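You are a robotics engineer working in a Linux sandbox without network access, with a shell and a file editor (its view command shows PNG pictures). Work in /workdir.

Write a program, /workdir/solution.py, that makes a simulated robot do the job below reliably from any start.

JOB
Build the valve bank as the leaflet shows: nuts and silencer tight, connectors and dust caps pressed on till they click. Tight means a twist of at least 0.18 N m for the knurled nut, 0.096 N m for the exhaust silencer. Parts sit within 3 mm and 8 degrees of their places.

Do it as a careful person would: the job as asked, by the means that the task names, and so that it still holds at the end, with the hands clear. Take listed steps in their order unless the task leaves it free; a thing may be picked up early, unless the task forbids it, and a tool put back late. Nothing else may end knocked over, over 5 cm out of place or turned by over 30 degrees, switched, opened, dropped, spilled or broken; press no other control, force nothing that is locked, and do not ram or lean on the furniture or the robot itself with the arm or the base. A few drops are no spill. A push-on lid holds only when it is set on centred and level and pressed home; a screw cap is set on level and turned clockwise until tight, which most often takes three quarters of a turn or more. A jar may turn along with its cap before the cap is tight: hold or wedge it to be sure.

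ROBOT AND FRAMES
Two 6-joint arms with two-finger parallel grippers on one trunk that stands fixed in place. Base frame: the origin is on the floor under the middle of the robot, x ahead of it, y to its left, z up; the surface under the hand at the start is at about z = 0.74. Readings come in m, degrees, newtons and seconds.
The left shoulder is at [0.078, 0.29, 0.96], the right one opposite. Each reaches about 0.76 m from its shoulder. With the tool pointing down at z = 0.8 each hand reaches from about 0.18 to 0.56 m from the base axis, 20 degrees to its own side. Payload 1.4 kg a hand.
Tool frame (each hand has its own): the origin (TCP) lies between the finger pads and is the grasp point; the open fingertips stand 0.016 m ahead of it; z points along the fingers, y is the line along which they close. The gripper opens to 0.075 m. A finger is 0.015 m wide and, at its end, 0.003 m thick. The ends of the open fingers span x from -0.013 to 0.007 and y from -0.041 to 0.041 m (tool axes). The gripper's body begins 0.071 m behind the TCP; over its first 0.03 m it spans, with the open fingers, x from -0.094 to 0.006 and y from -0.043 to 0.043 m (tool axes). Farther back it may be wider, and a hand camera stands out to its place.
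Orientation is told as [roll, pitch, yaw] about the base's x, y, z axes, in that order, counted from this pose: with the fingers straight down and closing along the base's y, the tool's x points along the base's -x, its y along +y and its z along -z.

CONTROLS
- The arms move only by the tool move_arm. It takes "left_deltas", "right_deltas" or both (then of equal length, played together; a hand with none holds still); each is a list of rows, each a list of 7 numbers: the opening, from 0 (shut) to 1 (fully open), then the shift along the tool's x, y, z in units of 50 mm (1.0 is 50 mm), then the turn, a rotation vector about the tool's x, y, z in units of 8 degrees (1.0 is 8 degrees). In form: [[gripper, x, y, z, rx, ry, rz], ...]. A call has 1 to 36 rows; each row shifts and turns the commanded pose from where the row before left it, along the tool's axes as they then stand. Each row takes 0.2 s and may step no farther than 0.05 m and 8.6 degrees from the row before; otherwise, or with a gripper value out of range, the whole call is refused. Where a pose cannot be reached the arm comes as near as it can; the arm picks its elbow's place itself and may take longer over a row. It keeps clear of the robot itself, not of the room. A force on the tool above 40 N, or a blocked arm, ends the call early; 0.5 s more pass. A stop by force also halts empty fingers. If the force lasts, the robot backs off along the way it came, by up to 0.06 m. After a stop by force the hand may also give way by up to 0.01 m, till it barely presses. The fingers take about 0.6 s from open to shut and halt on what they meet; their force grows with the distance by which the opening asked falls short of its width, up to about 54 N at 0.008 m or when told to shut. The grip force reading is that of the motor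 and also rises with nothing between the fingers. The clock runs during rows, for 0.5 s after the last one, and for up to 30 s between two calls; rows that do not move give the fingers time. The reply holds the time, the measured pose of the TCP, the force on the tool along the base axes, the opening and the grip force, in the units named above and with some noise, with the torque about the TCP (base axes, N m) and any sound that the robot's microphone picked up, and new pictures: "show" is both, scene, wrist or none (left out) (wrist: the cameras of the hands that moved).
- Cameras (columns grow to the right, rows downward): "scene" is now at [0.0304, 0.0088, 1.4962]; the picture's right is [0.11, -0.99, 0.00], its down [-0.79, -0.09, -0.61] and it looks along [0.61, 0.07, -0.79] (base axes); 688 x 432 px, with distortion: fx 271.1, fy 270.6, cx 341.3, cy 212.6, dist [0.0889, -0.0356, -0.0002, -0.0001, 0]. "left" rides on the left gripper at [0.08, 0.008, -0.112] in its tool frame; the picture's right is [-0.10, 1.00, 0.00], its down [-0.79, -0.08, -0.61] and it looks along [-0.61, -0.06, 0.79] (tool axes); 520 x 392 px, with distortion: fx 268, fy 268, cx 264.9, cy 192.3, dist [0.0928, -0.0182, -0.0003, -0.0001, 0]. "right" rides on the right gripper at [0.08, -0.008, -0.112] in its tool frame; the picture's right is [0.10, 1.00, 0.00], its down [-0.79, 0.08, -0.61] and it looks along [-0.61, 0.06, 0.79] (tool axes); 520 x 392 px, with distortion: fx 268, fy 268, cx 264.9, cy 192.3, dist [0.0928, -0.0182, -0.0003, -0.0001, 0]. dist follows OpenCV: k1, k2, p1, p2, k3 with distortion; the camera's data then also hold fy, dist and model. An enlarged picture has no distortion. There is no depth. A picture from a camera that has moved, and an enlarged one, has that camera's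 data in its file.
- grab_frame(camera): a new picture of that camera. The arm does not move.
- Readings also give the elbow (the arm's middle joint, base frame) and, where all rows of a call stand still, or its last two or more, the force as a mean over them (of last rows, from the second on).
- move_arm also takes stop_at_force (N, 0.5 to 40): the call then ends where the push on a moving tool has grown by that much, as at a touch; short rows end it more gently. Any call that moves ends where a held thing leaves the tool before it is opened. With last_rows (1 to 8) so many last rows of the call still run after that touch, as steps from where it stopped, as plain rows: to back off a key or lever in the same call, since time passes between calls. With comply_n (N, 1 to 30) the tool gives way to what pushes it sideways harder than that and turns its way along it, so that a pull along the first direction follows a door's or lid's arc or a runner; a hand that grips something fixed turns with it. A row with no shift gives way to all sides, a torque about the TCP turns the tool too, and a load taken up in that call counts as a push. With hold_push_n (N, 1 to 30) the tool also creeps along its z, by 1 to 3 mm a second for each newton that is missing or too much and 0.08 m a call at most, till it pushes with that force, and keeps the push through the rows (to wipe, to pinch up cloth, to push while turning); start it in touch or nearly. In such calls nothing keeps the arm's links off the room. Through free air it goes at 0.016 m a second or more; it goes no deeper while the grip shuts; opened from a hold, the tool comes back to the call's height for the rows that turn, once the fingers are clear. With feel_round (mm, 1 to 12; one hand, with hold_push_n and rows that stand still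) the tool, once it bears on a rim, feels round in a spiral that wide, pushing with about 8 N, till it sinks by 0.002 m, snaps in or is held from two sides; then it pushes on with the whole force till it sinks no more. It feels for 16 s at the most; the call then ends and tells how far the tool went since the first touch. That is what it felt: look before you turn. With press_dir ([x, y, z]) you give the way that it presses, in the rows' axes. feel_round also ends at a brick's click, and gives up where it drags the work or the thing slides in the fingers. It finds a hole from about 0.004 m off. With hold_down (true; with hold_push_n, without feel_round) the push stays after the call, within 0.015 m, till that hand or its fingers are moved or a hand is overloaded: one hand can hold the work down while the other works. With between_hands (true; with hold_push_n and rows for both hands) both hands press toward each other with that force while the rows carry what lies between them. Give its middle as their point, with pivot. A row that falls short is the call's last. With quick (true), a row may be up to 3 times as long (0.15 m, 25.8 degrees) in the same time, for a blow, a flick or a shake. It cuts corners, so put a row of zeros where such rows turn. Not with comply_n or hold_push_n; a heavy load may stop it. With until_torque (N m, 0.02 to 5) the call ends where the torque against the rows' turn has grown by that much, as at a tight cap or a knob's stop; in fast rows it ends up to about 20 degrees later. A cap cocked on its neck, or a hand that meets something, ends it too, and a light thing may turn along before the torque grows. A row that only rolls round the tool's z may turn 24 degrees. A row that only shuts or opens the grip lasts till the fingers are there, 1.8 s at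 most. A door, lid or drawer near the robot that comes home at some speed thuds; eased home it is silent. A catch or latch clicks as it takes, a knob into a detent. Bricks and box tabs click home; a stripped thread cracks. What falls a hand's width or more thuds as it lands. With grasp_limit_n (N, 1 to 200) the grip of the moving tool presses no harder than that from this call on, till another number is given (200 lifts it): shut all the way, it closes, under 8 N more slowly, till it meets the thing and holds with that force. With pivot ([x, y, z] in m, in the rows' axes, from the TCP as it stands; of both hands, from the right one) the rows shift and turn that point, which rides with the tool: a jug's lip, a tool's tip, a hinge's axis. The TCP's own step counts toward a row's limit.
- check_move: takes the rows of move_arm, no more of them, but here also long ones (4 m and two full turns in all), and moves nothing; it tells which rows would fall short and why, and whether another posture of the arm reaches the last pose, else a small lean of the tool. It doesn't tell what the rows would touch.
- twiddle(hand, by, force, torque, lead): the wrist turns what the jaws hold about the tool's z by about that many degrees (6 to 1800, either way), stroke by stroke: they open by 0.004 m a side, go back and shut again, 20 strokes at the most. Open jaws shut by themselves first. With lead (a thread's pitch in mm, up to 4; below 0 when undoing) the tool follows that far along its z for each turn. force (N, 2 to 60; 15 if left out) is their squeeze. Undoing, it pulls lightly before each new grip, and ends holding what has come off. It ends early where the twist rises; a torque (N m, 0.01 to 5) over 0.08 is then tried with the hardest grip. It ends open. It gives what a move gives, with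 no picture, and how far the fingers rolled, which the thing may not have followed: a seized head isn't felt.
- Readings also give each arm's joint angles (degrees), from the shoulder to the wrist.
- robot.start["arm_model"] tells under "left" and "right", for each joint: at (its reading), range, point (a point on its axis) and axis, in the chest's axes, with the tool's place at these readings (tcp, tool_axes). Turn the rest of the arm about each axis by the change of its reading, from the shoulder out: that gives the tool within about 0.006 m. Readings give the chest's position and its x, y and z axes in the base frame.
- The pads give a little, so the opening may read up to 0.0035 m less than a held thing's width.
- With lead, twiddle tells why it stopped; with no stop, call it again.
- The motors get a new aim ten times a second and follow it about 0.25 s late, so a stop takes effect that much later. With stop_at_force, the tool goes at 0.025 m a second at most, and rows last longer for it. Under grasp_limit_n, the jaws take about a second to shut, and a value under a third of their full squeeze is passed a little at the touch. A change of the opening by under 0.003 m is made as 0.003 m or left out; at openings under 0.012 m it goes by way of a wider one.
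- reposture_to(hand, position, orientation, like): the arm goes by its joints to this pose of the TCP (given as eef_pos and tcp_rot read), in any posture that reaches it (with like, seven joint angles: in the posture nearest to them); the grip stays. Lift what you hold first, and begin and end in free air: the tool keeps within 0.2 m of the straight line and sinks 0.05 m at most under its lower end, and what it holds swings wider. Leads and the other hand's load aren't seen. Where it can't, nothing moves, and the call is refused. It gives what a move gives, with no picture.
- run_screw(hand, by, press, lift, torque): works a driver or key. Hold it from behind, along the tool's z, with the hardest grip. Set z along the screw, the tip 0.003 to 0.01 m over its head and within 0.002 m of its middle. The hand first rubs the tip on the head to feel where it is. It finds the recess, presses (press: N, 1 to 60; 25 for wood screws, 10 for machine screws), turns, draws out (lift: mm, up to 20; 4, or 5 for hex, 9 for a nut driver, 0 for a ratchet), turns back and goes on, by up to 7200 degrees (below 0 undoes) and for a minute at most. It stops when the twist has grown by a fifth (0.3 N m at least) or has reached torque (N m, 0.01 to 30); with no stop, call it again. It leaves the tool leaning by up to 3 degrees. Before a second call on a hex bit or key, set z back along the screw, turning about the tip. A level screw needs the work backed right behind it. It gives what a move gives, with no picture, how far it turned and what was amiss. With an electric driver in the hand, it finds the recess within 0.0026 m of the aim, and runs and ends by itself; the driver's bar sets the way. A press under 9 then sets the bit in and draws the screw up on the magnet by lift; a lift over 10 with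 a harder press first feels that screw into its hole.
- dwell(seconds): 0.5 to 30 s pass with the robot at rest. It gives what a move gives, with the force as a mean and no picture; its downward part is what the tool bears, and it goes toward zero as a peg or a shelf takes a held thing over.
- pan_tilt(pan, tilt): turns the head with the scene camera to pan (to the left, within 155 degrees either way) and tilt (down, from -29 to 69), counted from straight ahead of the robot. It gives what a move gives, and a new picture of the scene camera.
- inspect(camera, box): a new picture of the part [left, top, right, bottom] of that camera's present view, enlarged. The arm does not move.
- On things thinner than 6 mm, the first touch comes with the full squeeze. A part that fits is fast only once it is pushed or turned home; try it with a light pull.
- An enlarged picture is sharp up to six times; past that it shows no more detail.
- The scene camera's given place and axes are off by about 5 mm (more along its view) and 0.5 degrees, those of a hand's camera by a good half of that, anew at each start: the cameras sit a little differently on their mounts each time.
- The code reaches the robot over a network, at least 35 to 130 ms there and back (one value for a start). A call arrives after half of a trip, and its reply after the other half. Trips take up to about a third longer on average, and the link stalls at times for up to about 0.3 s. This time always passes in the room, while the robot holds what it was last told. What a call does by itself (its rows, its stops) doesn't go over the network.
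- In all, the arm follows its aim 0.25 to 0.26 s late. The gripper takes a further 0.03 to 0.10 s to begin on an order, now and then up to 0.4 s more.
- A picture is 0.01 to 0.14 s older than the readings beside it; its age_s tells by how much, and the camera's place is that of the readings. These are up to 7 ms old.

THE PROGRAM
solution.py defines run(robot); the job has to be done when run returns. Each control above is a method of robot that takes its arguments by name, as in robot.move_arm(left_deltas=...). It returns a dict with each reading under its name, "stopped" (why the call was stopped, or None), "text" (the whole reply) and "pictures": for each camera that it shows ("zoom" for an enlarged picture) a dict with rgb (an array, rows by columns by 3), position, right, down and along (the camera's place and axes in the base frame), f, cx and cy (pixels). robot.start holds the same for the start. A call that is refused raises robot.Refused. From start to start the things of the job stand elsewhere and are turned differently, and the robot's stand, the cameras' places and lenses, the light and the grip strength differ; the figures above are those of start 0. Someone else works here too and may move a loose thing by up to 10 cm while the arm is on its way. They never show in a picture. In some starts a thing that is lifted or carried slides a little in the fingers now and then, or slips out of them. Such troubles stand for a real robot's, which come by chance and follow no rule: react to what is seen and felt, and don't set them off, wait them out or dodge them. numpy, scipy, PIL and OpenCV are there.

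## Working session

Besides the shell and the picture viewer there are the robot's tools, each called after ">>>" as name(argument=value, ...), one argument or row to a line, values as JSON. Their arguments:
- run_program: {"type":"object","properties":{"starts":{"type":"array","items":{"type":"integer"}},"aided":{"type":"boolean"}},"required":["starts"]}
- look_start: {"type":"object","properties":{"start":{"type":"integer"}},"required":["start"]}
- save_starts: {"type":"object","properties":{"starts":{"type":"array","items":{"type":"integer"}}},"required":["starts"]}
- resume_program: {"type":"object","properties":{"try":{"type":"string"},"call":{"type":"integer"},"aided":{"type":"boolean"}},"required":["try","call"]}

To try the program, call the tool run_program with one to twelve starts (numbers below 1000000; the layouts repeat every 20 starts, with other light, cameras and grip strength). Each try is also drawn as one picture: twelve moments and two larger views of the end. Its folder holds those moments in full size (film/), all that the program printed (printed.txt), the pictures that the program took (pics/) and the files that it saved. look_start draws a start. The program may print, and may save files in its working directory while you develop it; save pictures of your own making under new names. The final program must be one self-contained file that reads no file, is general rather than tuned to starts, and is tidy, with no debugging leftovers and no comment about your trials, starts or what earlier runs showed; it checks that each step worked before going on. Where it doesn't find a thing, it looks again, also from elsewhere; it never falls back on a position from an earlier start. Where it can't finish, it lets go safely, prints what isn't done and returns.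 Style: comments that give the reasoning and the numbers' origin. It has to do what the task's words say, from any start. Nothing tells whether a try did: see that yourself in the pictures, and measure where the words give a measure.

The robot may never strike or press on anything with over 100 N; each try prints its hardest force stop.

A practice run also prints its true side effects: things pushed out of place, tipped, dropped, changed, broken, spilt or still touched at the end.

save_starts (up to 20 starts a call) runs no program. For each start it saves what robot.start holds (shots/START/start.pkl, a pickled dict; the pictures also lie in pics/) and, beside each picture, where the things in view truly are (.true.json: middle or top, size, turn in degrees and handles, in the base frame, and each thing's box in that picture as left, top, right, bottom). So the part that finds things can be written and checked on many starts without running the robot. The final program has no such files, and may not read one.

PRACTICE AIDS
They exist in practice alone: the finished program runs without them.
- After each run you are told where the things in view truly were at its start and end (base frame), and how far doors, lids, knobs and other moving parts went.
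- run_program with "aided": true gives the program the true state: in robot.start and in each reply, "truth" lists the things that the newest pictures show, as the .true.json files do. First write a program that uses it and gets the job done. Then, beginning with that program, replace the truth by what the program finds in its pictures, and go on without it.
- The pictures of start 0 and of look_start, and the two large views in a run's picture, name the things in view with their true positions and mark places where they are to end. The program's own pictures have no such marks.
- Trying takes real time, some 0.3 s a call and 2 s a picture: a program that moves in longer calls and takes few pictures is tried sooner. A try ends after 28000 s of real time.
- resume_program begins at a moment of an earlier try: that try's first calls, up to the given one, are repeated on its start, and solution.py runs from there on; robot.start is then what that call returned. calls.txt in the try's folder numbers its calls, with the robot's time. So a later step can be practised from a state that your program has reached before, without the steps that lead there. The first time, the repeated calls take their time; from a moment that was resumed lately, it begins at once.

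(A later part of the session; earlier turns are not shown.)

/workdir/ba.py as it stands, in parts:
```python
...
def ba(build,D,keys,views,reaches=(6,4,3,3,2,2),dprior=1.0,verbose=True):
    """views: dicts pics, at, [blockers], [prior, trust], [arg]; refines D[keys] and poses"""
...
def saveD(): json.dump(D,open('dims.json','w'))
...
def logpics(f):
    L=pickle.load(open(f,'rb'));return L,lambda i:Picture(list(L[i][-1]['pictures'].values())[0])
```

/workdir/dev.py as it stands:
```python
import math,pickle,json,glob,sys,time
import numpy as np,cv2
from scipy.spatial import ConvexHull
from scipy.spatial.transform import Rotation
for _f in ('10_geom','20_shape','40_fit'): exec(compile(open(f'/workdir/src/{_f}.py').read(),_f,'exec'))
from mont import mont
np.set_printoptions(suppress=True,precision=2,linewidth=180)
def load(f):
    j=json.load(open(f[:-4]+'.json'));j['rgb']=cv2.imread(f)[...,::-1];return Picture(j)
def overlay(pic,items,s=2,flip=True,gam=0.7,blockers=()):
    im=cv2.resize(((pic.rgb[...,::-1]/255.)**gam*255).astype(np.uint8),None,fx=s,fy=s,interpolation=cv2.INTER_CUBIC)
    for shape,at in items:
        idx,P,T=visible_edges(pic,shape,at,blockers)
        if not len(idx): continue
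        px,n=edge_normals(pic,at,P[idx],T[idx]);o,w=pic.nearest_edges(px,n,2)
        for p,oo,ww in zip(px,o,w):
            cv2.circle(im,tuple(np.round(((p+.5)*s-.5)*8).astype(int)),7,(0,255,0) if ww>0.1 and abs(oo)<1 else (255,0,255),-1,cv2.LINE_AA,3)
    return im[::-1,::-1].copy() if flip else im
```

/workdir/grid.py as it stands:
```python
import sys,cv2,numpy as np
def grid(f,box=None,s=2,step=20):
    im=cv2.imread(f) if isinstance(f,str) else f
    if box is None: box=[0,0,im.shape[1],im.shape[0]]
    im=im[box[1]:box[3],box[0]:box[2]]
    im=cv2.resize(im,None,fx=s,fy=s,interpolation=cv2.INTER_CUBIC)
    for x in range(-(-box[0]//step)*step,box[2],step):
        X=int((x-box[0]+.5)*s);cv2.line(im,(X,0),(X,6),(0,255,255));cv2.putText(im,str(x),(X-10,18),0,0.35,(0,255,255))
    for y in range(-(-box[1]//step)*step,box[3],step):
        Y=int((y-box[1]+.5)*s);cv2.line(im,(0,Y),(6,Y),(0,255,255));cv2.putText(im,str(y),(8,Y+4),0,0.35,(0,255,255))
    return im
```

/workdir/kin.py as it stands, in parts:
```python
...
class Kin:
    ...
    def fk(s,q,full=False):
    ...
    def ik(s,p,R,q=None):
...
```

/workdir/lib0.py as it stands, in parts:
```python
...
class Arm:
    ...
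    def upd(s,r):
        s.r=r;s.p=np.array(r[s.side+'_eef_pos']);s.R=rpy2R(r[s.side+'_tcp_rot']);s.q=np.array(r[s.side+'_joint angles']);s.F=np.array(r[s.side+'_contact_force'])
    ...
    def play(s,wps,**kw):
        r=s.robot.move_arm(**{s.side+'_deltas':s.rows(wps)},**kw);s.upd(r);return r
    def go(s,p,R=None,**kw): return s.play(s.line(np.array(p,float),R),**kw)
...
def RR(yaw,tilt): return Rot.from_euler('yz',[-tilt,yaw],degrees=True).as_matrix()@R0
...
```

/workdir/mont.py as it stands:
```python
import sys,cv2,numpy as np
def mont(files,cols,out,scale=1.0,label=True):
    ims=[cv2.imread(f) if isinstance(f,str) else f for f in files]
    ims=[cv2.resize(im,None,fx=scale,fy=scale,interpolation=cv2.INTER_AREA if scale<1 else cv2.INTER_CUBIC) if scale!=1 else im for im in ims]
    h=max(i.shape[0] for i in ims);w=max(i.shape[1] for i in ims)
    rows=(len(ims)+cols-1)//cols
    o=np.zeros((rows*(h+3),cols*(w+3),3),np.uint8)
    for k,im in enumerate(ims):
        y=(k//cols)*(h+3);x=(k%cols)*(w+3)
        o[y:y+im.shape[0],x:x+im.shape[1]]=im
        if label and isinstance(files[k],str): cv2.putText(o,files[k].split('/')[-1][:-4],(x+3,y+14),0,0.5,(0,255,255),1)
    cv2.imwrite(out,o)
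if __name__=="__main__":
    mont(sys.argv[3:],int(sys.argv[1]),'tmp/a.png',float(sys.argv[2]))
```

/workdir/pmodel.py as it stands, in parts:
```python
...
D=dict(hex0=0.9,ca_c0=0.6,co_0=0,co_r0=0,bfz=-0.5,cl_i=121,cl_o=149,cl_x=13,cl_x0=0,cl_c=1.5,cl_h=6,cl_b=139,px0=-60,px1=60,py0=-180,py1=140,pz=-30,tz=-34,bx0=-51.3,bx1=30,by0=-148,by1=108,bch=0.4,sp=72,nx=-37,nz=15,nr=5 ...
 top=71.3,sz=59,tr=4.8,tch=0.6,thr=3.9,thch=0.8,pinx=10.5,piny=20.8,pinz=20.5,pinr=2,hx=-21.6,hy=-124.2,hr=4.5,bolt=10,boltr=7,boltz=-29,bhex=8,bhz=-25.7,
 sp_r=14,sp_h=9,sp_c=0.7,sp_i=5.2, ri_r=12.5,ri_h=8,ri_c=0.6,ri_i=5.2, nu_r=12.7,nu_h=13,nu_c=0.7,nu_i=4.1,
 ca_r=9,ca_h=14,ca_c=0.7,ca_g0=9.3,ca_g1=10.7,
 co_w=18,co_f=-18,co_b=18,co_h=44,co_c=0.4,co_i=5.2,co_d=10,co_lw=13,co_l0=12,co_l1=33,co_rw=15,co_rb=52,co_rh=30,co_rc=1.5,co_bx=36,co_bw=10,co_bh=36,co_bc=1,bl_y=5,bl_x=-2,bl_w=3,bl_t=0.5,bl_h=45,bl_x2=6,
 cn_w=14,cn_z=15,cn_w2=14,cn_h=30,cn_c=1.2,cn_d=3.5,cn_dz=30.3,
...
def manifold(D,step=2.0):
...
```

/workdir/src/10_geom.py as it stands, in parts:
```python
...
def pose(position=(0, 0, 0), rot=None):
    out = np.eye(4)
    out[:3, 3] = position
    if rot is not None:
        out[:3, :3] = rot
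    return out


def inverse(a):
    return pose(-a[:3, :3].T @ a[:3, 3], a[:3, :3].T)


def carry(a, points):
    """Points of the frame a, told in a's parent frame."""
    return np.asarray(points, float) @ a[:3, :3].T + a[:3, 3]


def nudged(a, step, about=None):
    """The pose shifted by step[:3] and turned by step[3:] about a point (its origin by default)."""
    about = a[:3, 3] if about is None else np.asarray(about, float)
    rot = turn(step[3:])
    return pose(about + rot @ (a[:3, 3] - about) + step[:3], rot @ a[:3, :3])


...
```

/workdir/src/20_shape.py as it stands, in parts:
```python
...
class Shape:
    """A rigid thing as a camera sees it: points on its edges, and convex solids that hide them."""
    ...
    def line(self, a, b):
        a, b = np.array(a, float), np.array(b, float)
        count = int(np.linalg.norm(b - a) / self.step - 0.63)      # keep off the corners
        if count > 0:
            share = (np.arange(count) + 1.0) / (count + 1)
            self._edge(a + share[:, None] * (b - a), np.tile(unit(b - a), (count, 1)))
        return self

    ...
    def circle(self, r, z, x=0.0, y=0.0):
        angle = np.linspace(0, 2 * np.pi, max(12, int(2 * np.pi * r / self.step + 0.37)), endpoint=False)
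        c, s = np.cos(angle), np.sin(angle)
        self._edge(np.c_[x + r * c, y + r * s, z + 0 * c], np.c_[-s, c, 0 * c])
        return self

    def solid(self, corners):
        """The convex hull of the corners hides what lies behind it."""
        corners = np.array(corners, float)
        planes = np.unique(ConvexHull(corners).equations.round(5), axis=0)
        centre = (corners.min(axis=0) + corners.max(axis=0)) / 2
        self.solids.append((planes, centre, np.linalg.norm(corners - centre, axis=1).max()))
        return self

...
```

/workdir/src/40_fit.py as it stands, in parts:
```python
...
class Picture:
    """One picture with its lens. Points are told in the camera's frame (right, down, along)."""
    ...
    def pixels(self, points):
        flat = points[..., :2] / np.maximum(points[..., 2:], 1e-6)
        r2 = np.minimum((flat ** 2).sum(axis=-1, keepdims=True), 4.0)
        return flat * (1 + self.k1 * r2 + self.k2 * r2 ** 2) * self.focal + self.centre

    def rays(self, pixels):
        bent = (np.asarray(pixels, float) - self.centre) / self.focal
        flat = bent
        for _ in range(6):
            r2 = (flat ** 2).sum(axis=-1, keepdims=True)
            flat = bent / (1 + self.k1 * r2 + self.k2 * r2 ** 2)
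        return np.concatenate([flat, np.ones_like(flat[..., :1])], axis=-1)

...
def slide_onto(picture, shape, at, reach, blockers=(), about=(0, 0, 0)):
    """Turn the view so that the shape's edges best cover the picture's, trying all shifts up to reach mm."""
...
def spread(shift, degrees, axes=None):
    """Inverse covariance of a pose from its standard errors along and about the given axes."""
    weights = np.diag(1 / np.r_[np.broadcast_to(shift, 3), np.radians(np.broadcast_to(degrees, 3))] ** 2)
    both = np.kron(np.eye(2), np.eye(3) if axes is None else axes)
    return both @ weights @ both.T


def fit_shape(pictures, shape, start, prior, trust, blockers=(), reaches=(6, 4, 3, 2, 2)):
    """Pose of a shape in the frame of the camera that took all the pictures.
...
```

View /workdir/tmp/a.png

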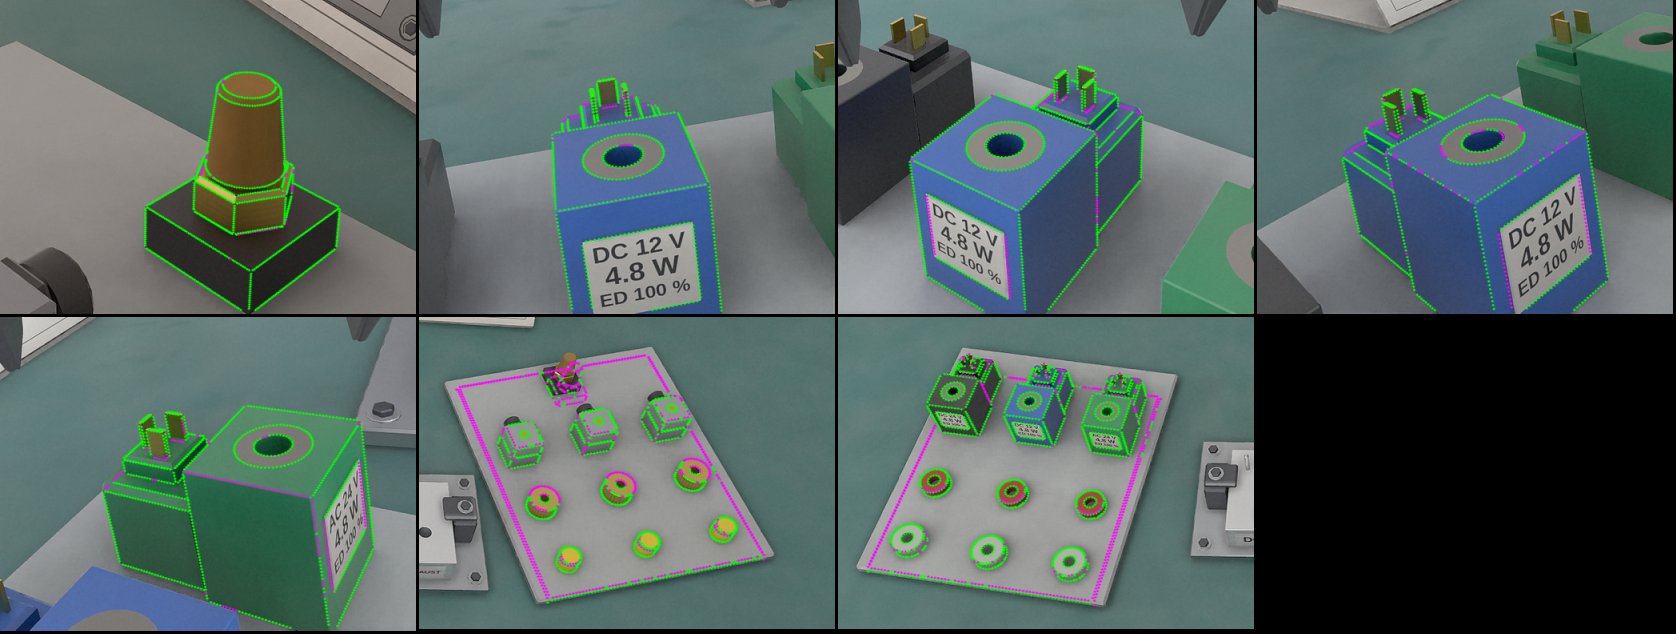

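```bash
cd /workdir
python3 -c "
from grid import *
import pickle
L=pickle.load(open('runs/006_start2/log.pkl','rb'))
g=lambda l:((list(l[3]['pictures'].values())[0]['rgb'][...,::-1]/255.)**0.6*255).astype('uint8')
print([L[i][2]['left_grip_width'] for i in (28,29,30,31)])
cv2.imwrite('tmp/a.png',np.vstack([grid(g(L[i]),[60,150,510,350],3) for i in (28,30)]))"
```

```text
[0.075, 0.0449, 0.0231, 0.0]
```

View /workdir/tmp/a.png

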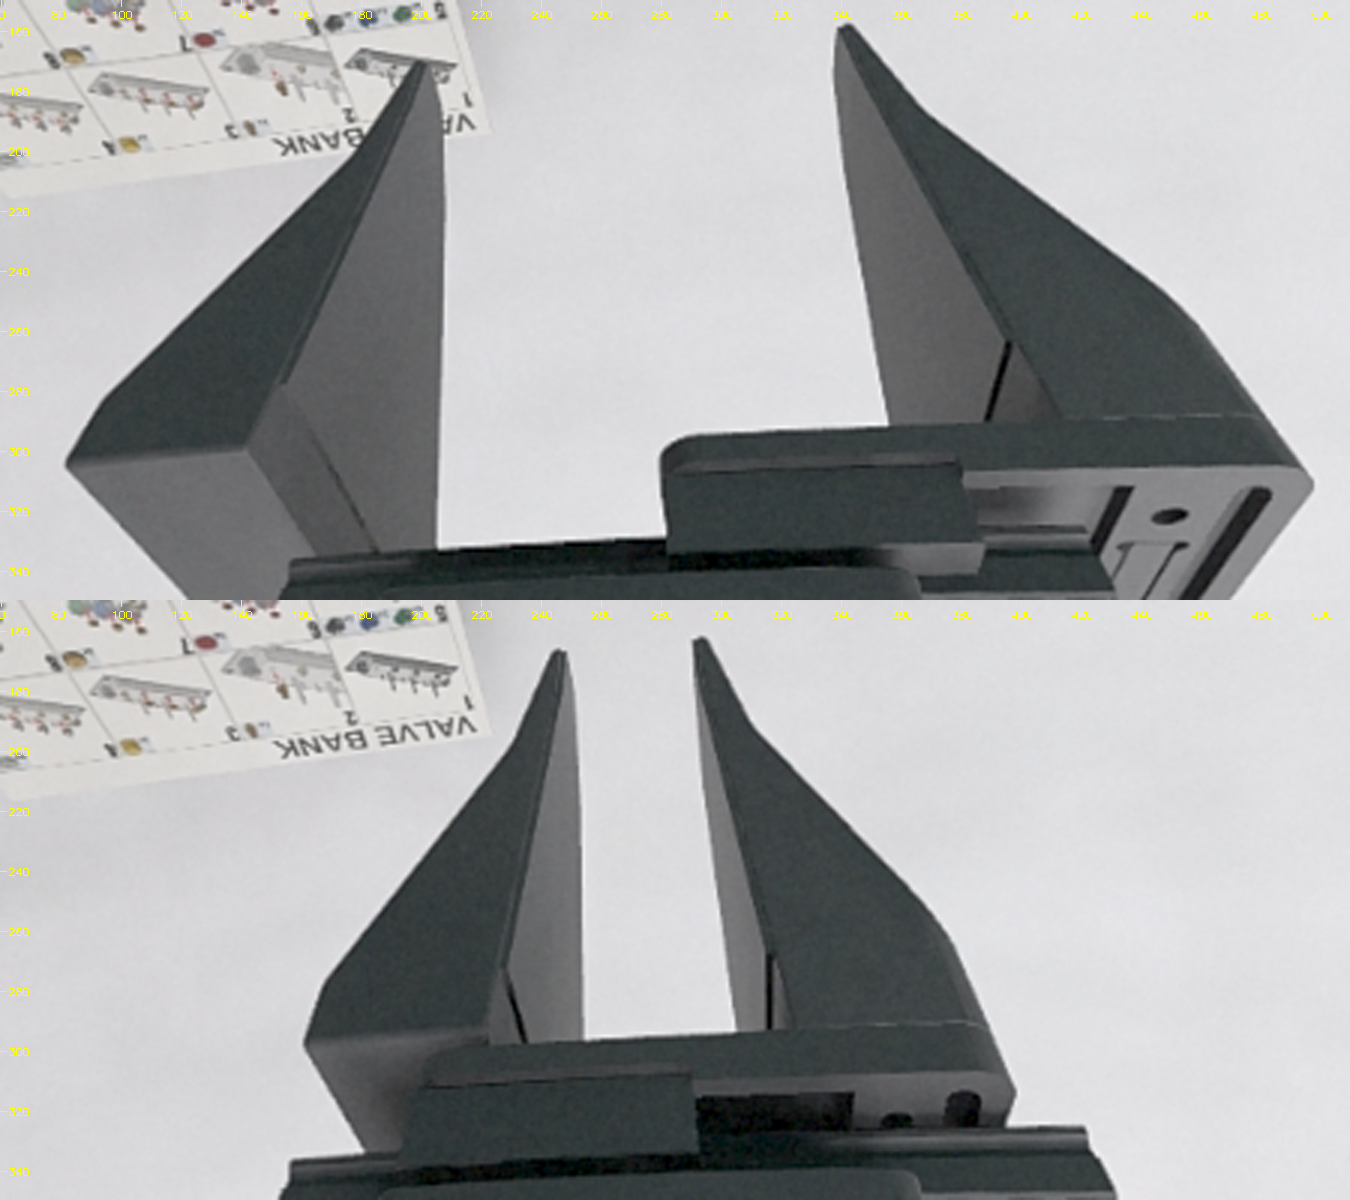

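```bash
cd /workdir; cat > t8.py <<'E'
from ba import *
from scipy.optimize import least_squares
L,P=logpics('runs/006_start2/log.pkl')
def tool(r,s): return pose(1000*np.array(r[s+'_eef_pos']),Rotation.from_euler('xyz',r[s+'_tcp_rot'],degrees=True).as_matrix()@TOOL_DOWN)
p=P(28);C=inverse(tool(L[28][2],'left'))@p.camera;print(C)
px=lambda x,y,k:np.array([(x+.5)/3-.5+60,(y-600*k+.5)/3-.5+150])
obs={'tip':[(423,62),(846,25),(560,651),(700,638)],'kink':[(357,150),(924,112),(517,741),(751,725)],'k2':[(104,399),(1175,301),(327,980),(945,928)],'base':[(66,464),(1262,418),(304,1043),(985,1023)],'ridge':[(283,384),(1008,342),(503,970),(770,955)]}
W=[75,75,23.1,23.1];S=[-1,1,-1,1]
def res(x):
    Ci=inverse(nudged(C,np.r_[0,x[0],0,0,0,0]));r=[]
    for j,o in enumerate(obs.values()):
        v=x[1+3*j:4+3*j]
        for i in range(4): r+=list(p.pixels(carry(Ci,[v[0],S[i]*(W[i]/2+v[1]),v[2]]))-px(*o[i],i//2))
    return r
s=least_squares(res,np.r_[0,np.tile([0,3,-10],5)]);print(s.x[0],np.std(s.fun));print(dict(zip(obs,s.x[1:].reshape(-1,3))))
C2=nudged(C,np.r_[0,s.x[0],0,0,0,0])
for sg,pts in ((-1,[(430,66),(441,110),(445,200),(441,400),(437,545)]),(1,[(838,30),(834,65),(843,160),(868,320),(889,422)])):
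    for q in pts:
        d=C2[:3,:3]@p.rays(px(*q,0));print(sg,C2[:3,3]+d*(sg*37.5-C2[1,3])/d[1])
E
python3 t8.py
```

```text
[[  -0.1    -0.79   -0.61   80.52]
 [   1.     -0.08   -0.06    8.02]
 [   0.     -0.61    0.79 -111.7 ]
 [   0.      0.      0.      1.  ]]
-2.0579137870643875 2.2546514990751683
{'tip': array([ 0.36,  2.02, 18.  ]), 'kink': array([ 0.21,  7.88, -8.74]), 'k2': array([  2.13,  24.  , -52.05]), 'base': array([  0.55,  25.09, -61.74]), 'ridge': array([  1.14,   4.24, -53.33])}
-1 [  0.04 -37.5   16.77]
-1 [ -9.6  -37.5   15.74]
-1 [-22.18 -37.5    3.4 ]
-1 [-42.43 -37.5  -26.71]
-1 [-54.86 -37.5  -45.37]
1 [ 3.55 37.5  11.57]
1 [-4.3  37.5  12.31]
1 [-17.29  37.5    0.76]
1 [-33.26  37.5  -22.37]
1 [-39.75  37.5  -37.12]
```

```bash
cd /workdir; cat >> pmodel.py <<'E'
D.update(f_tx=0.3,f_ty=2.2,f_tz=16,f_kx=0.3,f_ky=7,f_kz=-9,f_bx=0.3,f_by=24,f_bz=-50,f_r0x=-7,f_r0z=13,f_r1x=-19,f_r1z=1,f_r2x=-42,f_r2z=-32,f_py=0)
def fingers(D,w,step=1.0):
    g=type('G',(),D);s=Shape(step)
    for k in (1,-1):
        m=lambda x,y,z:(x,k*(w/2+y),z)
        s.line(m(g.f_tx,g.f_ty,g.f_tz),m(g.f_kx,g.f_ky,g.f_kz)).line(m(g.f_kx,g.f_ky,g.f_kz),m(g.f_bx,g.f_by,g.f_bz))
        s.line(m(g.f_tx,0,g.f_tz),m(g.f_tx,g.f_ty+0.6,g.f_tz))
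        if w>20: s.line(m(g.f_r0x,g.f_py,g.f_r0z),m(g.f_r1x,g.f_py,g.f_r1z)).line(m(g.f_r1x,g.f_py,g.f_r1z),m(g.f_r2x,g.f_py,g.f_r2z))
    return s
def tool(r,s): return pose(1000*np.array(r[s+'_eef_pos']),Rotation.from_euler('xyz',r[s+'_tcp_rot'],degrees=True).as_matrix()@TOOL_DOWN)
E
cat > t9.py <<'E'
from ba import *
L,P=logpics('runs/006_start2/log.pkl')
views=[];ims=[]
def add(p,T,w,extra=()):
    at=inverse(p.camera)@T;S=fingers(D,w);a=slide_onto(p,S,at,6);a=pose(a[:3,3],at[:3,:3]);tr=spread(2,0.25)
    views.append(dict(pics=[p,*extra],at=a,prior=at,trust=tr,arg=(w,)))
for i in (28,29,30,31): add(P(i),tool(L[i][2],'left'),1000*L[i][2]['left_grip_width'],[P(32)] if i==31 else [])
for k in range(20):
    d=pickle.load(open(f'shots/{k}/start.pkl','rb'))
    for s in ('left','right'): add(Picture(d['pictures'][s]),tool(d,s),75.)
ba(fingers,D,'f_tx f_ty f_kx f_ky f_kz f_by f_r0x f_r1x f_r2x'.split(),views,(8,8,6,6,4,4,3,3,2,2),dprior=1.5)
G=np.array([gap(inverse(v['prior']),inverse(v['at']))*[1,1,1,57.3,57.3,57.3] for v in views]);print(G[:4],G[4:].mean(0),G[4:].std(0),np.abs(G).max(0))
json.dump(D,open('tmp/dims3.json','w'))
mont([overlay(views[i]['pics'][-1],[(fingers(D,*views[i]['arg'],step=2),views[i]['at'])],2,False)[200:700,200:840] for i in (0,3,5)],3,'tmp/a.png',0.8)
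E
python3 t9.py
```

```text
f_tx=3.58(±0.27) f_ty=2.69(±0.09) f_kx=3.88(±0.28) f_ky=7.37(±0.11) f_kz=-11.18(±0.43) f_by=27.66(±0.29) f_r0x=-9.24(±0.42) f_r1x=-19.83(±0.32) f_r2x=-41.45(±0.32)
share [0.98 0.88 0.78 0.7  0.96 0.96 0.94 0.95 0.94 0.95 0.94 0.97 0.93 0.93 0.96 0.96 0.93 0.96 0.95 0.98 0.96 0.94 0.93 0.96 0.91 0.96 0.91 0.95 0.91 0.95 0.88 0.97 0.9  0.98 0.9
 0.94 0.94 0.96 0.9  0.97 0.96 0.96 0.95 0.92]
[[ 1.58 -2.38  1.11  0.17 -0.05 -0.02]
 [ 0.84 -2.58  2.79  0.15 -0.12 -0.04]
 [ 0.75 -2.7   3.32  0.11 -0.18 -0.03]
 [ 4.46 -2.44 -0.91  0.13  0.15 -0.01]] [-2.47  0.94  0.34  0.04  0.03 -0.03] [2.   1.87 2.15 0.2  0.07 0.1 ] [6.68 4.4  5.5  0.42 0.19 0.23]
```

View /workdir/tmp/a.png

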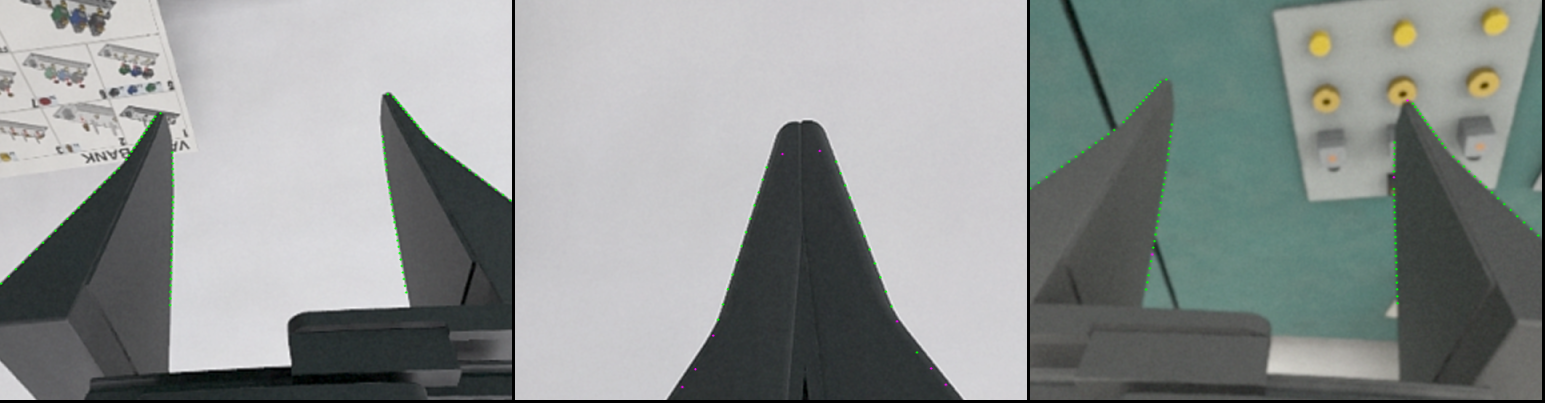

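```bash
cd /workdir; cat > solution.py <<'E'
import sys,os,time
sys.path.insert(0,'/workdir')
from lib0 import *
from kin import Kin
def run(robot):
    A={s:Arm(robot,s,robot.start) for s in('left','right')}
    K={s:Kin(robot.start['arm_model'][s],np.array(robot.start['chest position'])) for s in A}
    log=[];steps=[];rng=np.random.default_rng(1)
    def slim(r): return {k:v for k,v in r.items() if k not in('pictures','text')}
    for s,sg in (('left',1),('right',-1)):
        a=A[s];k=K[s]
        r=robot.grab_frame(camera=s);log.append((s,'open',a.r,r))
        r=robot.inspect(camera=s,box=[140,110,400,306]);log.append((s,'openz',a.r,r))
        a.go([0.40,sg*0.15,0.93],RR(-sg*20,20))
        n=0
        while n<22:
            p=np.array([rng.uniform(0.40,0.52),rng.uniform(-0.12,0.12)-0.02,rng.uniform(0.885,0.91)]);R=RR(-sg*rng.uniform(-25,70),rng.uniform(10,35))
            q,e=k.ik(p,R)
            if e>1e-4 or np.degrees(q[2])<35 or np.degrees(q[3])>82: continue
            n+=1;a.go(p,R);a.upd(robot.dwell(seconds=0.5))
            r=robot.grab_frame(camera=s);log.append((s,'view',a.r,r))
        p=np.array([0.47,0,0.89]);R=RR(-sg*20,30);a.go(p,R);q,_=k.ik(p,R)
        for j,d in enumerate([0.05]*16+[-0.05]*28+[0.05]*20+[1,-1,-1,1]):
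            q=q+np.radians(d);a.play([k.fk(q)])
            steps.append((s,q.copy(),a.p.copy(),a.R.copy(),a.q.copy(),a.F.copy(),a.r[s+'_ft_torque']))
            if j in (15,43,63,64,65,66,67):
                r=robot.grab_frame(camera=s);log.append((s,'step',a.r,r))
        a.go([0.40,sg*0.15,0.93],RR(-sg*20,20));a.go([0.30,sg*0.4,0.95],RR(0,10))
    pickle.dump(log,open('log.pkl','wb'));pickle.dump((steps,robot.start['arm_model']),open('steps.pkl','wb'))
E
```

```text
(no output)
```

>>> run_program(
  starts=[5],
)

```text
start 5: the program ran to its end; ended at 269 s after 294 calls; force stops 0; side effects: none; picture: runs/007_start5/film.png
truly, at the start (base frame, m): steel spacer middle [0.346, 0.306, 0.752], turned -59.0 degrees; seal ring middle [0.397, 0.336, 0.752], turned -59.0 degrees; solenoid coil middle [0.476, 0.384, 0.77], turned -59.0 degrees; steel spacer middle [0.383, 0.244, 0.752], turned -59.0 degrees; seal ring middle [0.435, 0.275, 0.752], turned -59.0 degrees; solenoid coil middle [0.513, 0.322, 0.77], turned -59.0 degrees; steel spacer middle [0.42, 0.182, 0.752], turned -59.0 degrees; seal ring middle [0.472, 0.213, 0.752], turned -59.0 degrees; solenoid coil middle [0.551, 0.261, 0.77], turned -59.0 degrees; knurled nut middle [0.488, -0.311, 0.754], turned -74.0 degrees; valve connector middle [0.552, -0.293, 0.763], turned -74.0 degrees; dust cap middle [0.43, -0.328, 0.755], turned -74.0 degrees; knurled nut middle [0.508, -0.381, 0.754], turned -74.0 degrees; valve connector middle [0.572, -0.362, 0.763], turned -74.0 degrees; dust cap middle [0.451, -0.398, 0.755], turned -74.0 degrees; knurled nut middle [0.529, -0.45, 0.754], turned -74.0 degrees
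truly, at the end (base frame, m): steel spacer middle [0.346, 0.306, 0.752], turned -59.0 degrees; seal ring middle [0.397, 0.336, 0.752], turned -59.0 degrees; solenoid coil middle [0.476, 0.384, 0.77], turned -59.0 degrees; steel spacer middle [0.383, 0.244, 0.752], turned -59.0 degrees; seal ring middle [0.435, 0.275, 0.752], turned -59.0 degrees; solenoid coil middle [0.513, 0.322, 0.77], turned -59.0 degrees; steel spacer middle [0.42, 0.182, 0.752], turned -59.0 degrees; seal ring middle [0.472, 0.213, 0.752], turned -59.0 degrees; solenoid coil middle [0.551, 0.261, 0.77], turned -59.0 degrees; knurled nut middle [0.488, -0.311, 0.754], turned -74.0 degrees; valve connector middle [0.552, -0.293, 0.763], turned -74.0 degrees; dust cap middle [0.43, -0.328, 0.755], turned -74.0 degrees; knurled nut middle [0.508, -0.381, 0.754], turned -74.0 degrees; valve connector middle [0.572, -0.362, 0.763], turned -74.0 degrees; dust cap middle [0.451, -0.398, 0.755], turned -74.0 degrees; knurled nut middle [0.529, -0.45, 0.754], turned -74.0 degrees
```

```bash
cd /workdir; cat > t10.py <<'E'
import pickle,numpy as np,cv2
from kin import *
steps,am=pickle.load(open('runs/007_start5/steps.pkl','rb'))
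im=np.full((760,1500,3),255,np.uint8)
for r,s in enumerate(('left','right')):
    k=Kin(am[s]);S=[x for x in steps if x[0]==s]
    qc=np.degrees([x[1] for x in S]);qm=np.degrees([k.ik(x[2],x[3],x[1])[0] for x in S])
    for j in range(6):
        c=qc[:64,j]-qc[0,j];m=qm[:64,j]-qc[0,j];o=np.array([125+250*j,190+380*r])
        cv2.line(im,tuple(o+[-110,110]),tuple(o+[110,-110]),(200,200,200))
        pts=(np.c_[c,-m]*130+o).astype(np.int32);cv2.polylines(im,[pts],False,(255,0,0))
        for p in pts: cv2.circle(im,tuple(map(int,p)),2,(0,0,255),-1)
        cv2.putText(im,f'{s} j{j}',tuple(o+[-100,-150]),0,.5,(0,0,0))
    print(s,np.round(qm[63:]-qc[63:],2))
cv2.imwrite('tmp/a.png',im)
E
python3 t10.py
```

```text
left [[-0.1  -0.41  0.32 -0.13 -0.3  -0.16]
 [ 0.01 -0.82  0.59 -0.67 -0.29  0.16]
 [ 0.49  0.28  0.55  0.22  0.46  0.37]
 [ 0.15  0.17  0.63  0.01  0.06  0.15]
 [-0.23 -0.6   0.1  -0.3  -0.11 -0.19]]
right [[-0.04 -0.2  -0.19  0.06  0.06  0.05]
 [-0.08 -0.37 -0.14 -0.24 -0.16  0.11]
 [ 0.36  0.43 -0.05  0.6   0.26  0.33]
 [ 0.17  0.42  0.38  0.18  0.28  0.1 ]
 [-0.3  -0.36 -0.03 -0.15  0.09 -0.22]]
```

View /workdir/tmp/a.png

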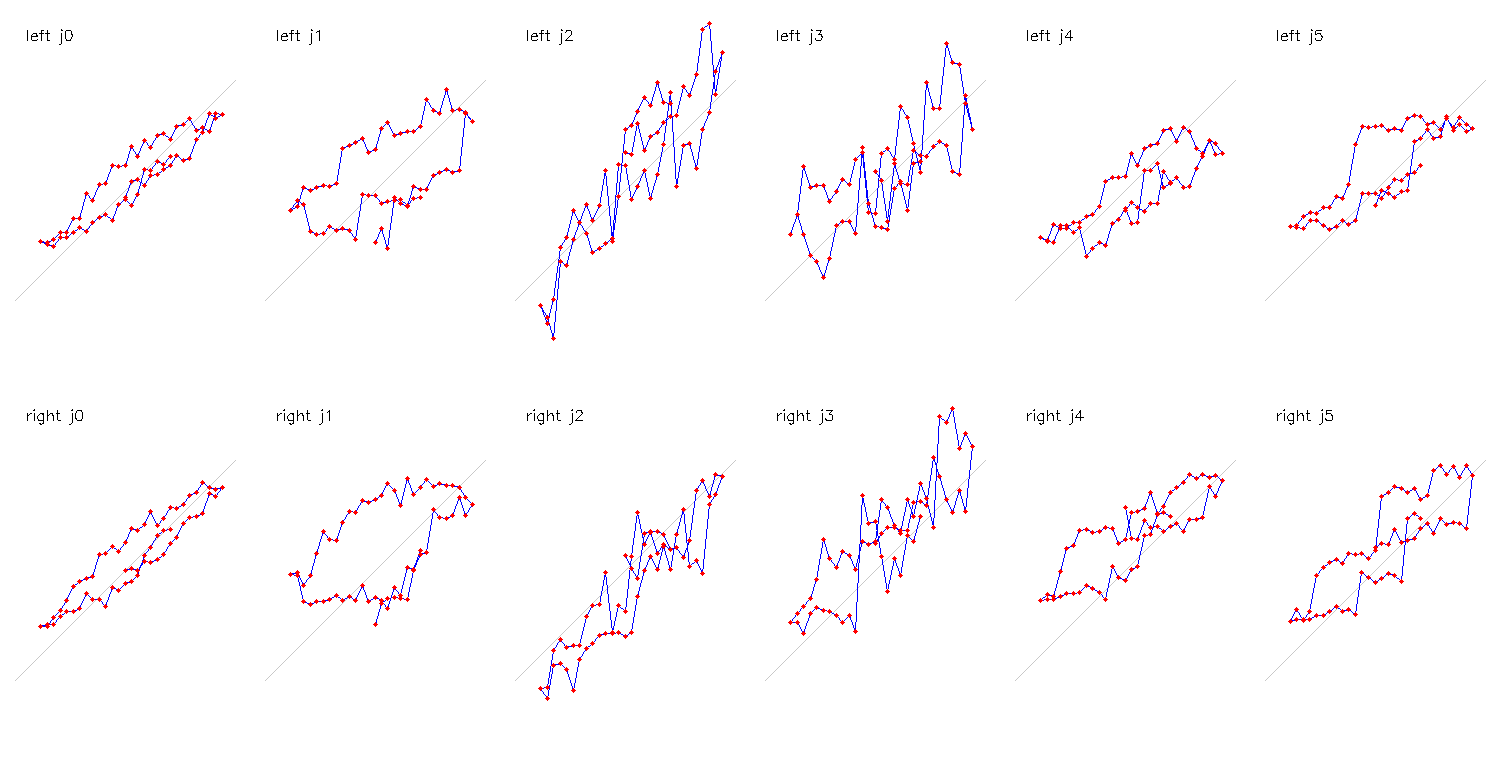

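```bash
cd /workdir; cat >> pmodel.py <<'E'
def finger_block(w):
    s=Shape()
    for k in (1,-1):
        s.solid([(x,k*(w/2+y),z) for x,y,z in [(6.3,0,16),(6.3,2.7,16),(-4,0,16),(-4,2.7,16),(6.3,7.4,-11),(6.3,0,-11),(-26,0,-11),(-26,7.4,-11)]])
        s.solid([(x,k*(w/2+y),z) for x,y,z in [(6.3,7.4,-11),(6.3,0,-11),(-26,0,-11),(-26,7.4,-11),(6.3,0,-62),(6.3,32,-62),(-65,0,-62),(-65,32,-62)]])
    s.solid([(x,y,z) for x in (-94,6.3) for y in(-75,75) for z in (-60,-100)])
    return s
E
cat > t11.py <<'E'
from ba import *
L,P=logpics('runs/007_start5/log.pkl')
D.update(f_tx=6.3,f_kx=6.3,f_bx=6.3,f_ty=2.7,f_ky=7.4,f_kz=-11,f_by=27.6,f_r0x=-6.7,f_r1x=-17.3,f_r2x=-39)
views=[]
def add(p,T,extra=()):
    at=inverse(p.camera)@T;S=fingers(D,75);a=slide_onto(p,S,at,7);a=pose(a[:3,3],at[:3,:3]);tr=spread(2,0.25)
    views.append(dict(pics=[p,*extra],at=a,prior=at,trust=tr,arg=(75,)))
for i,l in enumerate(L):
    if l[1]=='open': add(P(i),tool(l[2],l[0]),[P(i+1)])
for k in range(20):
    d=pickle.load(open(f'shots/{k}/start.pkl','rb'))
    for s in ('left','right'): add(Picture(d['pictures'][s]),tool(d,s))
ba(fingers,D,'f_tz f_ty f_ky f_kz f_by f_r0x f_r1x f_r2x'.split(),views,(6,6,4,4,3,3,2,2),dprior=1.5,verbose=False)
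print({k:round(v,2) for k,v in D.items() if k.startswith('f_')})
G=np.array([gap(inverse(v['prior']),inverse(v['at']))*[1,1,1,57.3,57.3,57.3] for v in views]);print(G[:2],G[12:14],G[2:].mean(0),G[2:].std(0));saveD()
mount={'left':views[0]['at'],'right':views[1]['at']}
cv2.imwrite('tmp/a.png',np.hstack([overlay(v['pics'][1],[(fingers(D,75),v['at'])],1.5,False) for v in views[:2]]))
M=manifold(D);W=pose([503,-6,774]);out=[];last={}
for i,l in enumerate(L):
    if l[1] not in('view','step'): continue
    p=P(i);s=l[0];T=tool(l[2],s);B=[(finger_block(75),mount[s],1.5)]
    at=inverse(p.camera)@W;a=slide_onto(p,M,at,30,B)
    f=fit_shape([p],M,a,at,spread(10,4),B,reaches=(12,12,10,8,6,4,3,2,2))
    true=W@inverse(f.at)@mount[s]
    out.append((s,l[1],T,true,np.array(l[2][s+'_joint angles']),f.share,f.count,p.camera,np.array(l[2][s+'_contact_force'])))
pickle.dump(out,open('tmp/kc.pkl','wb'))
for o in out[::3]+out[-7:]: print(o[0],o[1],round(o[5],2),o[6],gap(o[2],o[3])*[1,1,1,57.3,57.3,57.3])
E
python3 t11.py
```

```text
{'f_tx': 6.3, 'f_ty': 2.22, 'f_tz': 13.89, 'f_kx': 6.3, 'f_ky': 7.01, 'f_kz': -12.65, 'f_bx': 6.3, 'f_by': 22.63, 'f_bz': -50, 'f_r0x': -7.59, 'f_r0z': 13, 'f_r1x': -18.18, 'f_r1z': 1, 'f_r2x': -39.33, 'f_r2z': -32, 'f_py': 0}
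[[-0.99 -0.55 -0.98  0.21 -0.21  0.02]
 [ 1.31  1.53 -3.45  0.03  0.04 -0.03]] [[-1.23 -0.65 -0.75  0.18 -0.08 -0.04]
 [ 1.19  1.58 -2.89 -0.04  0.04  0.  ]] [-0.78  0.94  0.25  0.03  0.02 -0.01] [1.95 1.83 2.17 0.11 0.07 0.05]
left view 0.75 1150 [ 3.26  5.46 -2.03 -4.15  0.65  2.72]
left view 0.84 628 [ 3.22  3.64 -7.15 -5.11  0.92  1.52]
left view 0.78 1174 [ 1.57  3.51 -4.28 -4.32  0.81  2.38]
left view 0.85 556 [-0.94  4.44 -4.55 -3.71  2.02  0.85]
left view 0.8 1148 [ 1.6   0.4  -4.17 -4.71  0.72  2.07]
left view 0.84 481 [ 0.72  5.69 -6.39 -3.66  2.32  1.59]
left view 0.68 996 [ 0.97  5.01 -2.56 -4.08  1.24  1.41]
left view 0.72 1207 [ 1.64  2.38 -2.65 -4.65  0.22  1.64]
left step 0.35 936 [ 4.47  0.38  4.49 -1.86  1.72  0.56]
left step 0.77 893 [ 1.11  2.46 -4.13 -4.5   1.19  0.97]
right view 0.75 1050 [ 6.76  4.61 -5.34 -1.3  -0.39  2.84]
right view 0.69 1391 [ 5.32  5.37 -5.95 -1.07 -0.49  2.89]
right view 0.75 1017 [ 8.1   3.93 -4.08 -1.26 -0.75  2.62]
right view 0.71 1095 [ 8.13  4.69 -5.12 -1.11 -0.55  2.81]
right view 0.76 935 [ 7.43  3.25 -4.52 -1.12 -0.02  2.62]
right view 0.74 1140 [ 8.4   5.13 -4.26 -0.64 -0.44  3.05]
right view 0.73 1207 [ 9.03  2.7  -6.12 -1.43 -0.52  2.53]
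right step 0.74 901 [ 8.32  2.12 -6.01 -1.72 -0.53  2.43]
right step 0.75 966 [ 8.51  2.22 -5.6  -1.65 -0.46  2.42]
right step 0.73 853 [ 7.77  2.54 -5.53 -1.93 -0.59  2.46]
right step 0.74 901 [ 8.32  2.12 -6.01 -1.72 -0.53  2.43]
right step 0.77 806 [ 6.12  4.44 -5.91 -2.02 -0.7   2.42]
right step 0.74 867 [ 8.05  2.07 -5.72 -1.85 -0.58  2.32]
right step 0.75 966 [ 8.51  2.22 -5.6  -1.65 -0.46  2.42]
right step 0.74 917 [ 6.64  4.07 -6.54 -1.72 -0.5   2.71]
right step 0.76 848 [ 6.45  4.16 -6.   -2.03 -0.52  2.47]
right step 0.73 853 [ 7.77  2.54 -5.53 -1.93 -0.59  2.46]
```

View /workdir/tmp/a.png

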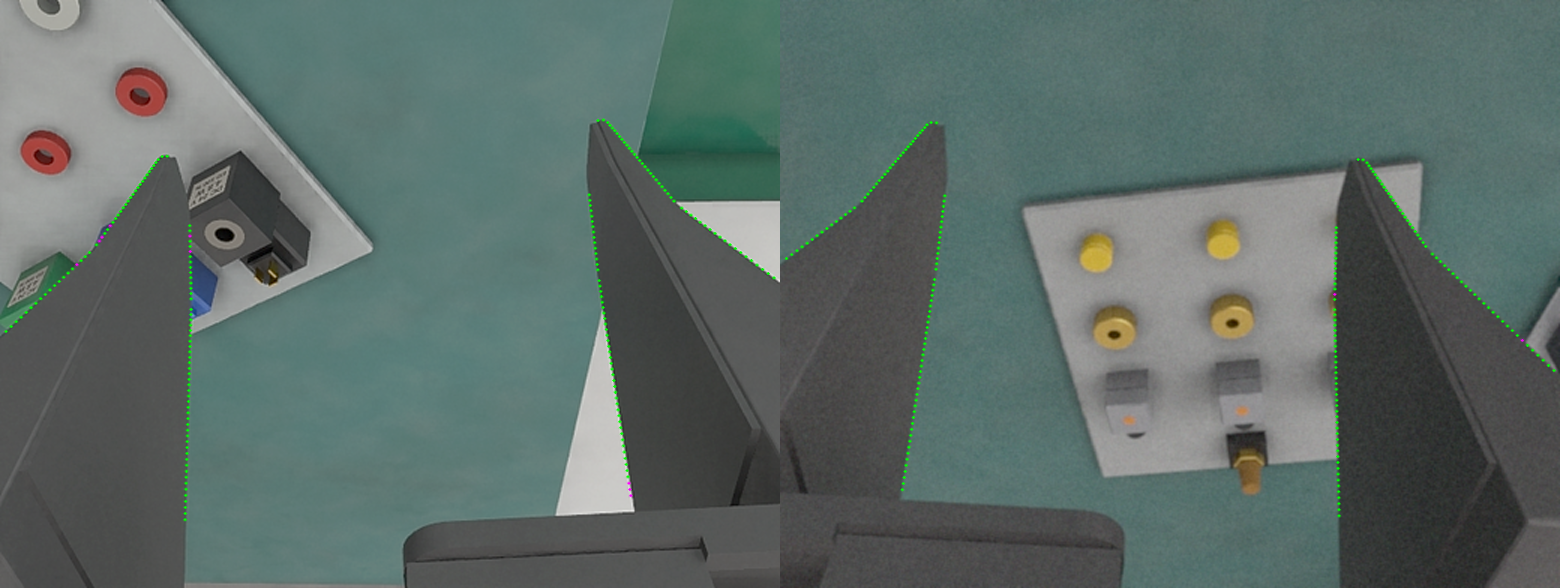

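```bash
cd /workdir; cat > t12.py <<'E'
from ba import *
from kin import Kin,J
from scipy.optimize import least_squares
out=pickle.load(open('tmp/kc.pkl','rb'));steps,am=pickle.load(open('runs/007_start5/steps.pkl','rb'))
for s in ('left','right'):
    k=Kin(am[s]);O=[o for o in out if o[0]==s];Q=[k.ik(o[2][:3,3]/1000,o[2][:3,:3],np.radians(o[4][J]))[0] for o in O]
    dirs=[np.zeros(6)]+[np.sign(b-a) for a,b in zip(Q,Q[1:])]
    dirs[22]=np.ones(6)
    Js=[];E=[];Gv=[];keep=[]
    for i,(o,q) in enumerate(zip(O,Q)):
        p,R,Jm,P=k.fk(q,True);Jm=Jm*np.array([1000,1000,1000,1,1,1])[:,None]
        dq=np.linalg.solve(Jm,gap(o[2],o[3]))
        if o[5]>0.6 and i>0: keep.append(i)
        Js.append(Jm);E.append(gap(o[2],o[3]))
        com=np.array([P[1]*.5+P[2]*.5,P[2]*.5+P[3]*.5,P[4],p*.4+P[5]*.6]);m=np.array([1.4,1.0,0.8,0.9]);A=Jm[3:].T
        Gv.append([sum(np.cross(com[n]-P[j],[0,0,-9.8*m[n]])@A[j] for n in range([0,0,1,2,3,3][j],4)) for j in range(6)])
    Js,E,Gv,dirs=(np.array(a)[keep] for a in (Js,E,Gv,dirs));pos=np.array([O[i][2][:3,3] for i in keep])-[503,-6,774]
    Wt=np.array([1,1,1,300,300,300])
    def design(mode):
        X=[]
        for Jm,g,d,p in zip(Js,Gv,dirs,pos):
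            B=np.eye(6);B[:3,3:]=-np.array([[0,-p[2],p[1]],[p[2],0,-p[0]],[-p[1],p[0],0]])
            c=[B[:,[0,1,2,5]]*[5,5,5,0.02],Jm*0.05]
            if 'b' in mode: c.append(Jm*d*0.005)
            if 'g' in mode: c.append(Jm*g*0.005)
            if 's' in mode: c.append(Jm*np.tanh(g/0.03)*0.005)
            X.append(np.hstack(c))
        return np.array(X)
    for mode in ('','b','bg','bgs'):
        X=design(mode);A=(X*Wt[:,None]).reshape(-1,X.shape[2]);b=(E*Wt).ravel()
        x=np.linalg.solve(A.T@A+0.3**2*np.eye(A.shape[1]),A.T@b);r=E-X@x
        print(s,mode,'rms',r.std(0)*[1,1,1,57.3,57.3,57.3],'off',np.degrees(x[4:10]*.05),'rest',np.degrees(x[10:]*.005))
    print(Gv.mean(0),Gv.std(0))
E
python3 t12.py
```

```text
left  rms [0.73 1.36 1.01 0.21 0.16 0.14] off [-1.68  1.03 -0.8  -1.84 -3.74  2.09] rest []
left b rms [0.45 0.71 1.01 0.2  0.16 0.07] off [-1.67  1.11 -0.84 -1.91 -3.67  2.23] rest [-0.14  0.   -0.04 -0.07 -0.04  0.02]
left bg rms [0.28 0.38 0.72 0.13 0.11 0.06] off [-1.64 -1.45 -2.16 -1.39 -3.64  2.25] rest [-0.13 -0.01 -0.    0.01 -0.02  0.03  0.    0.11  0.26  0.44  1.13  0.01]
left bgs rms [0.32 0.36 0.72 0.13 0.1  0.06] off [-1.64 -1.45 -2.13 -1.37 -3.65  2.25] rest [-0.12 -0.01 -0.    0.01 -0.01  0.03  0.    0.11  0.26  0.44  0.58  0.01  0.   -0.01 -0.02 -0.01  0.09  0.37]
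[ 0.   12.02  6.36  0.98 -0.02 -0.  ] [0.   1.2  0.19 0.19 0.07 0.  ]
right  rms [0.8  1.19 0.86 0.2  0.16 0.12] off [ 0.13  0.63  0.18 -0.72  0.37 -3.13] rest []
right b rms [0.51 0.66 0.85 0.19 0.14 0.09] off [ 0.17  0.76  0.04 -0.71  0.4  -3.07] rest [-0.14  0.02 -0.03 -0.04 -0.04 -0.01]
right bg rms [0.41 0.53 0.66 0.14 0.15 0.08] off [ 0.16 -0.15 -2.36 -0.52  0.4  -3.09] rest [-0.13  0.01 -0.02 -0.02 -0.03 -0.01  0.    0.03  0.41  0.23  0.38 -0.01]
right bgs rms [0.41 0.51 0.66 0.14 0.15 0.08] off [ 0.16 -0.16 -2.33 -0.51  0.4  -3.1 ] rest [-0.13  0.01 -0.02 -0.02 -0.03 -0.01  0.    0.03  0.41  0.23 -0.02 -0.    0.   -0.   -0.02 -0.01  0.05 -0.14]
[ 0.   11.37  6.21  0.88 -0.01  0.  ] [0.   1.16 0.18 0.2  0.06 0.  ]
```

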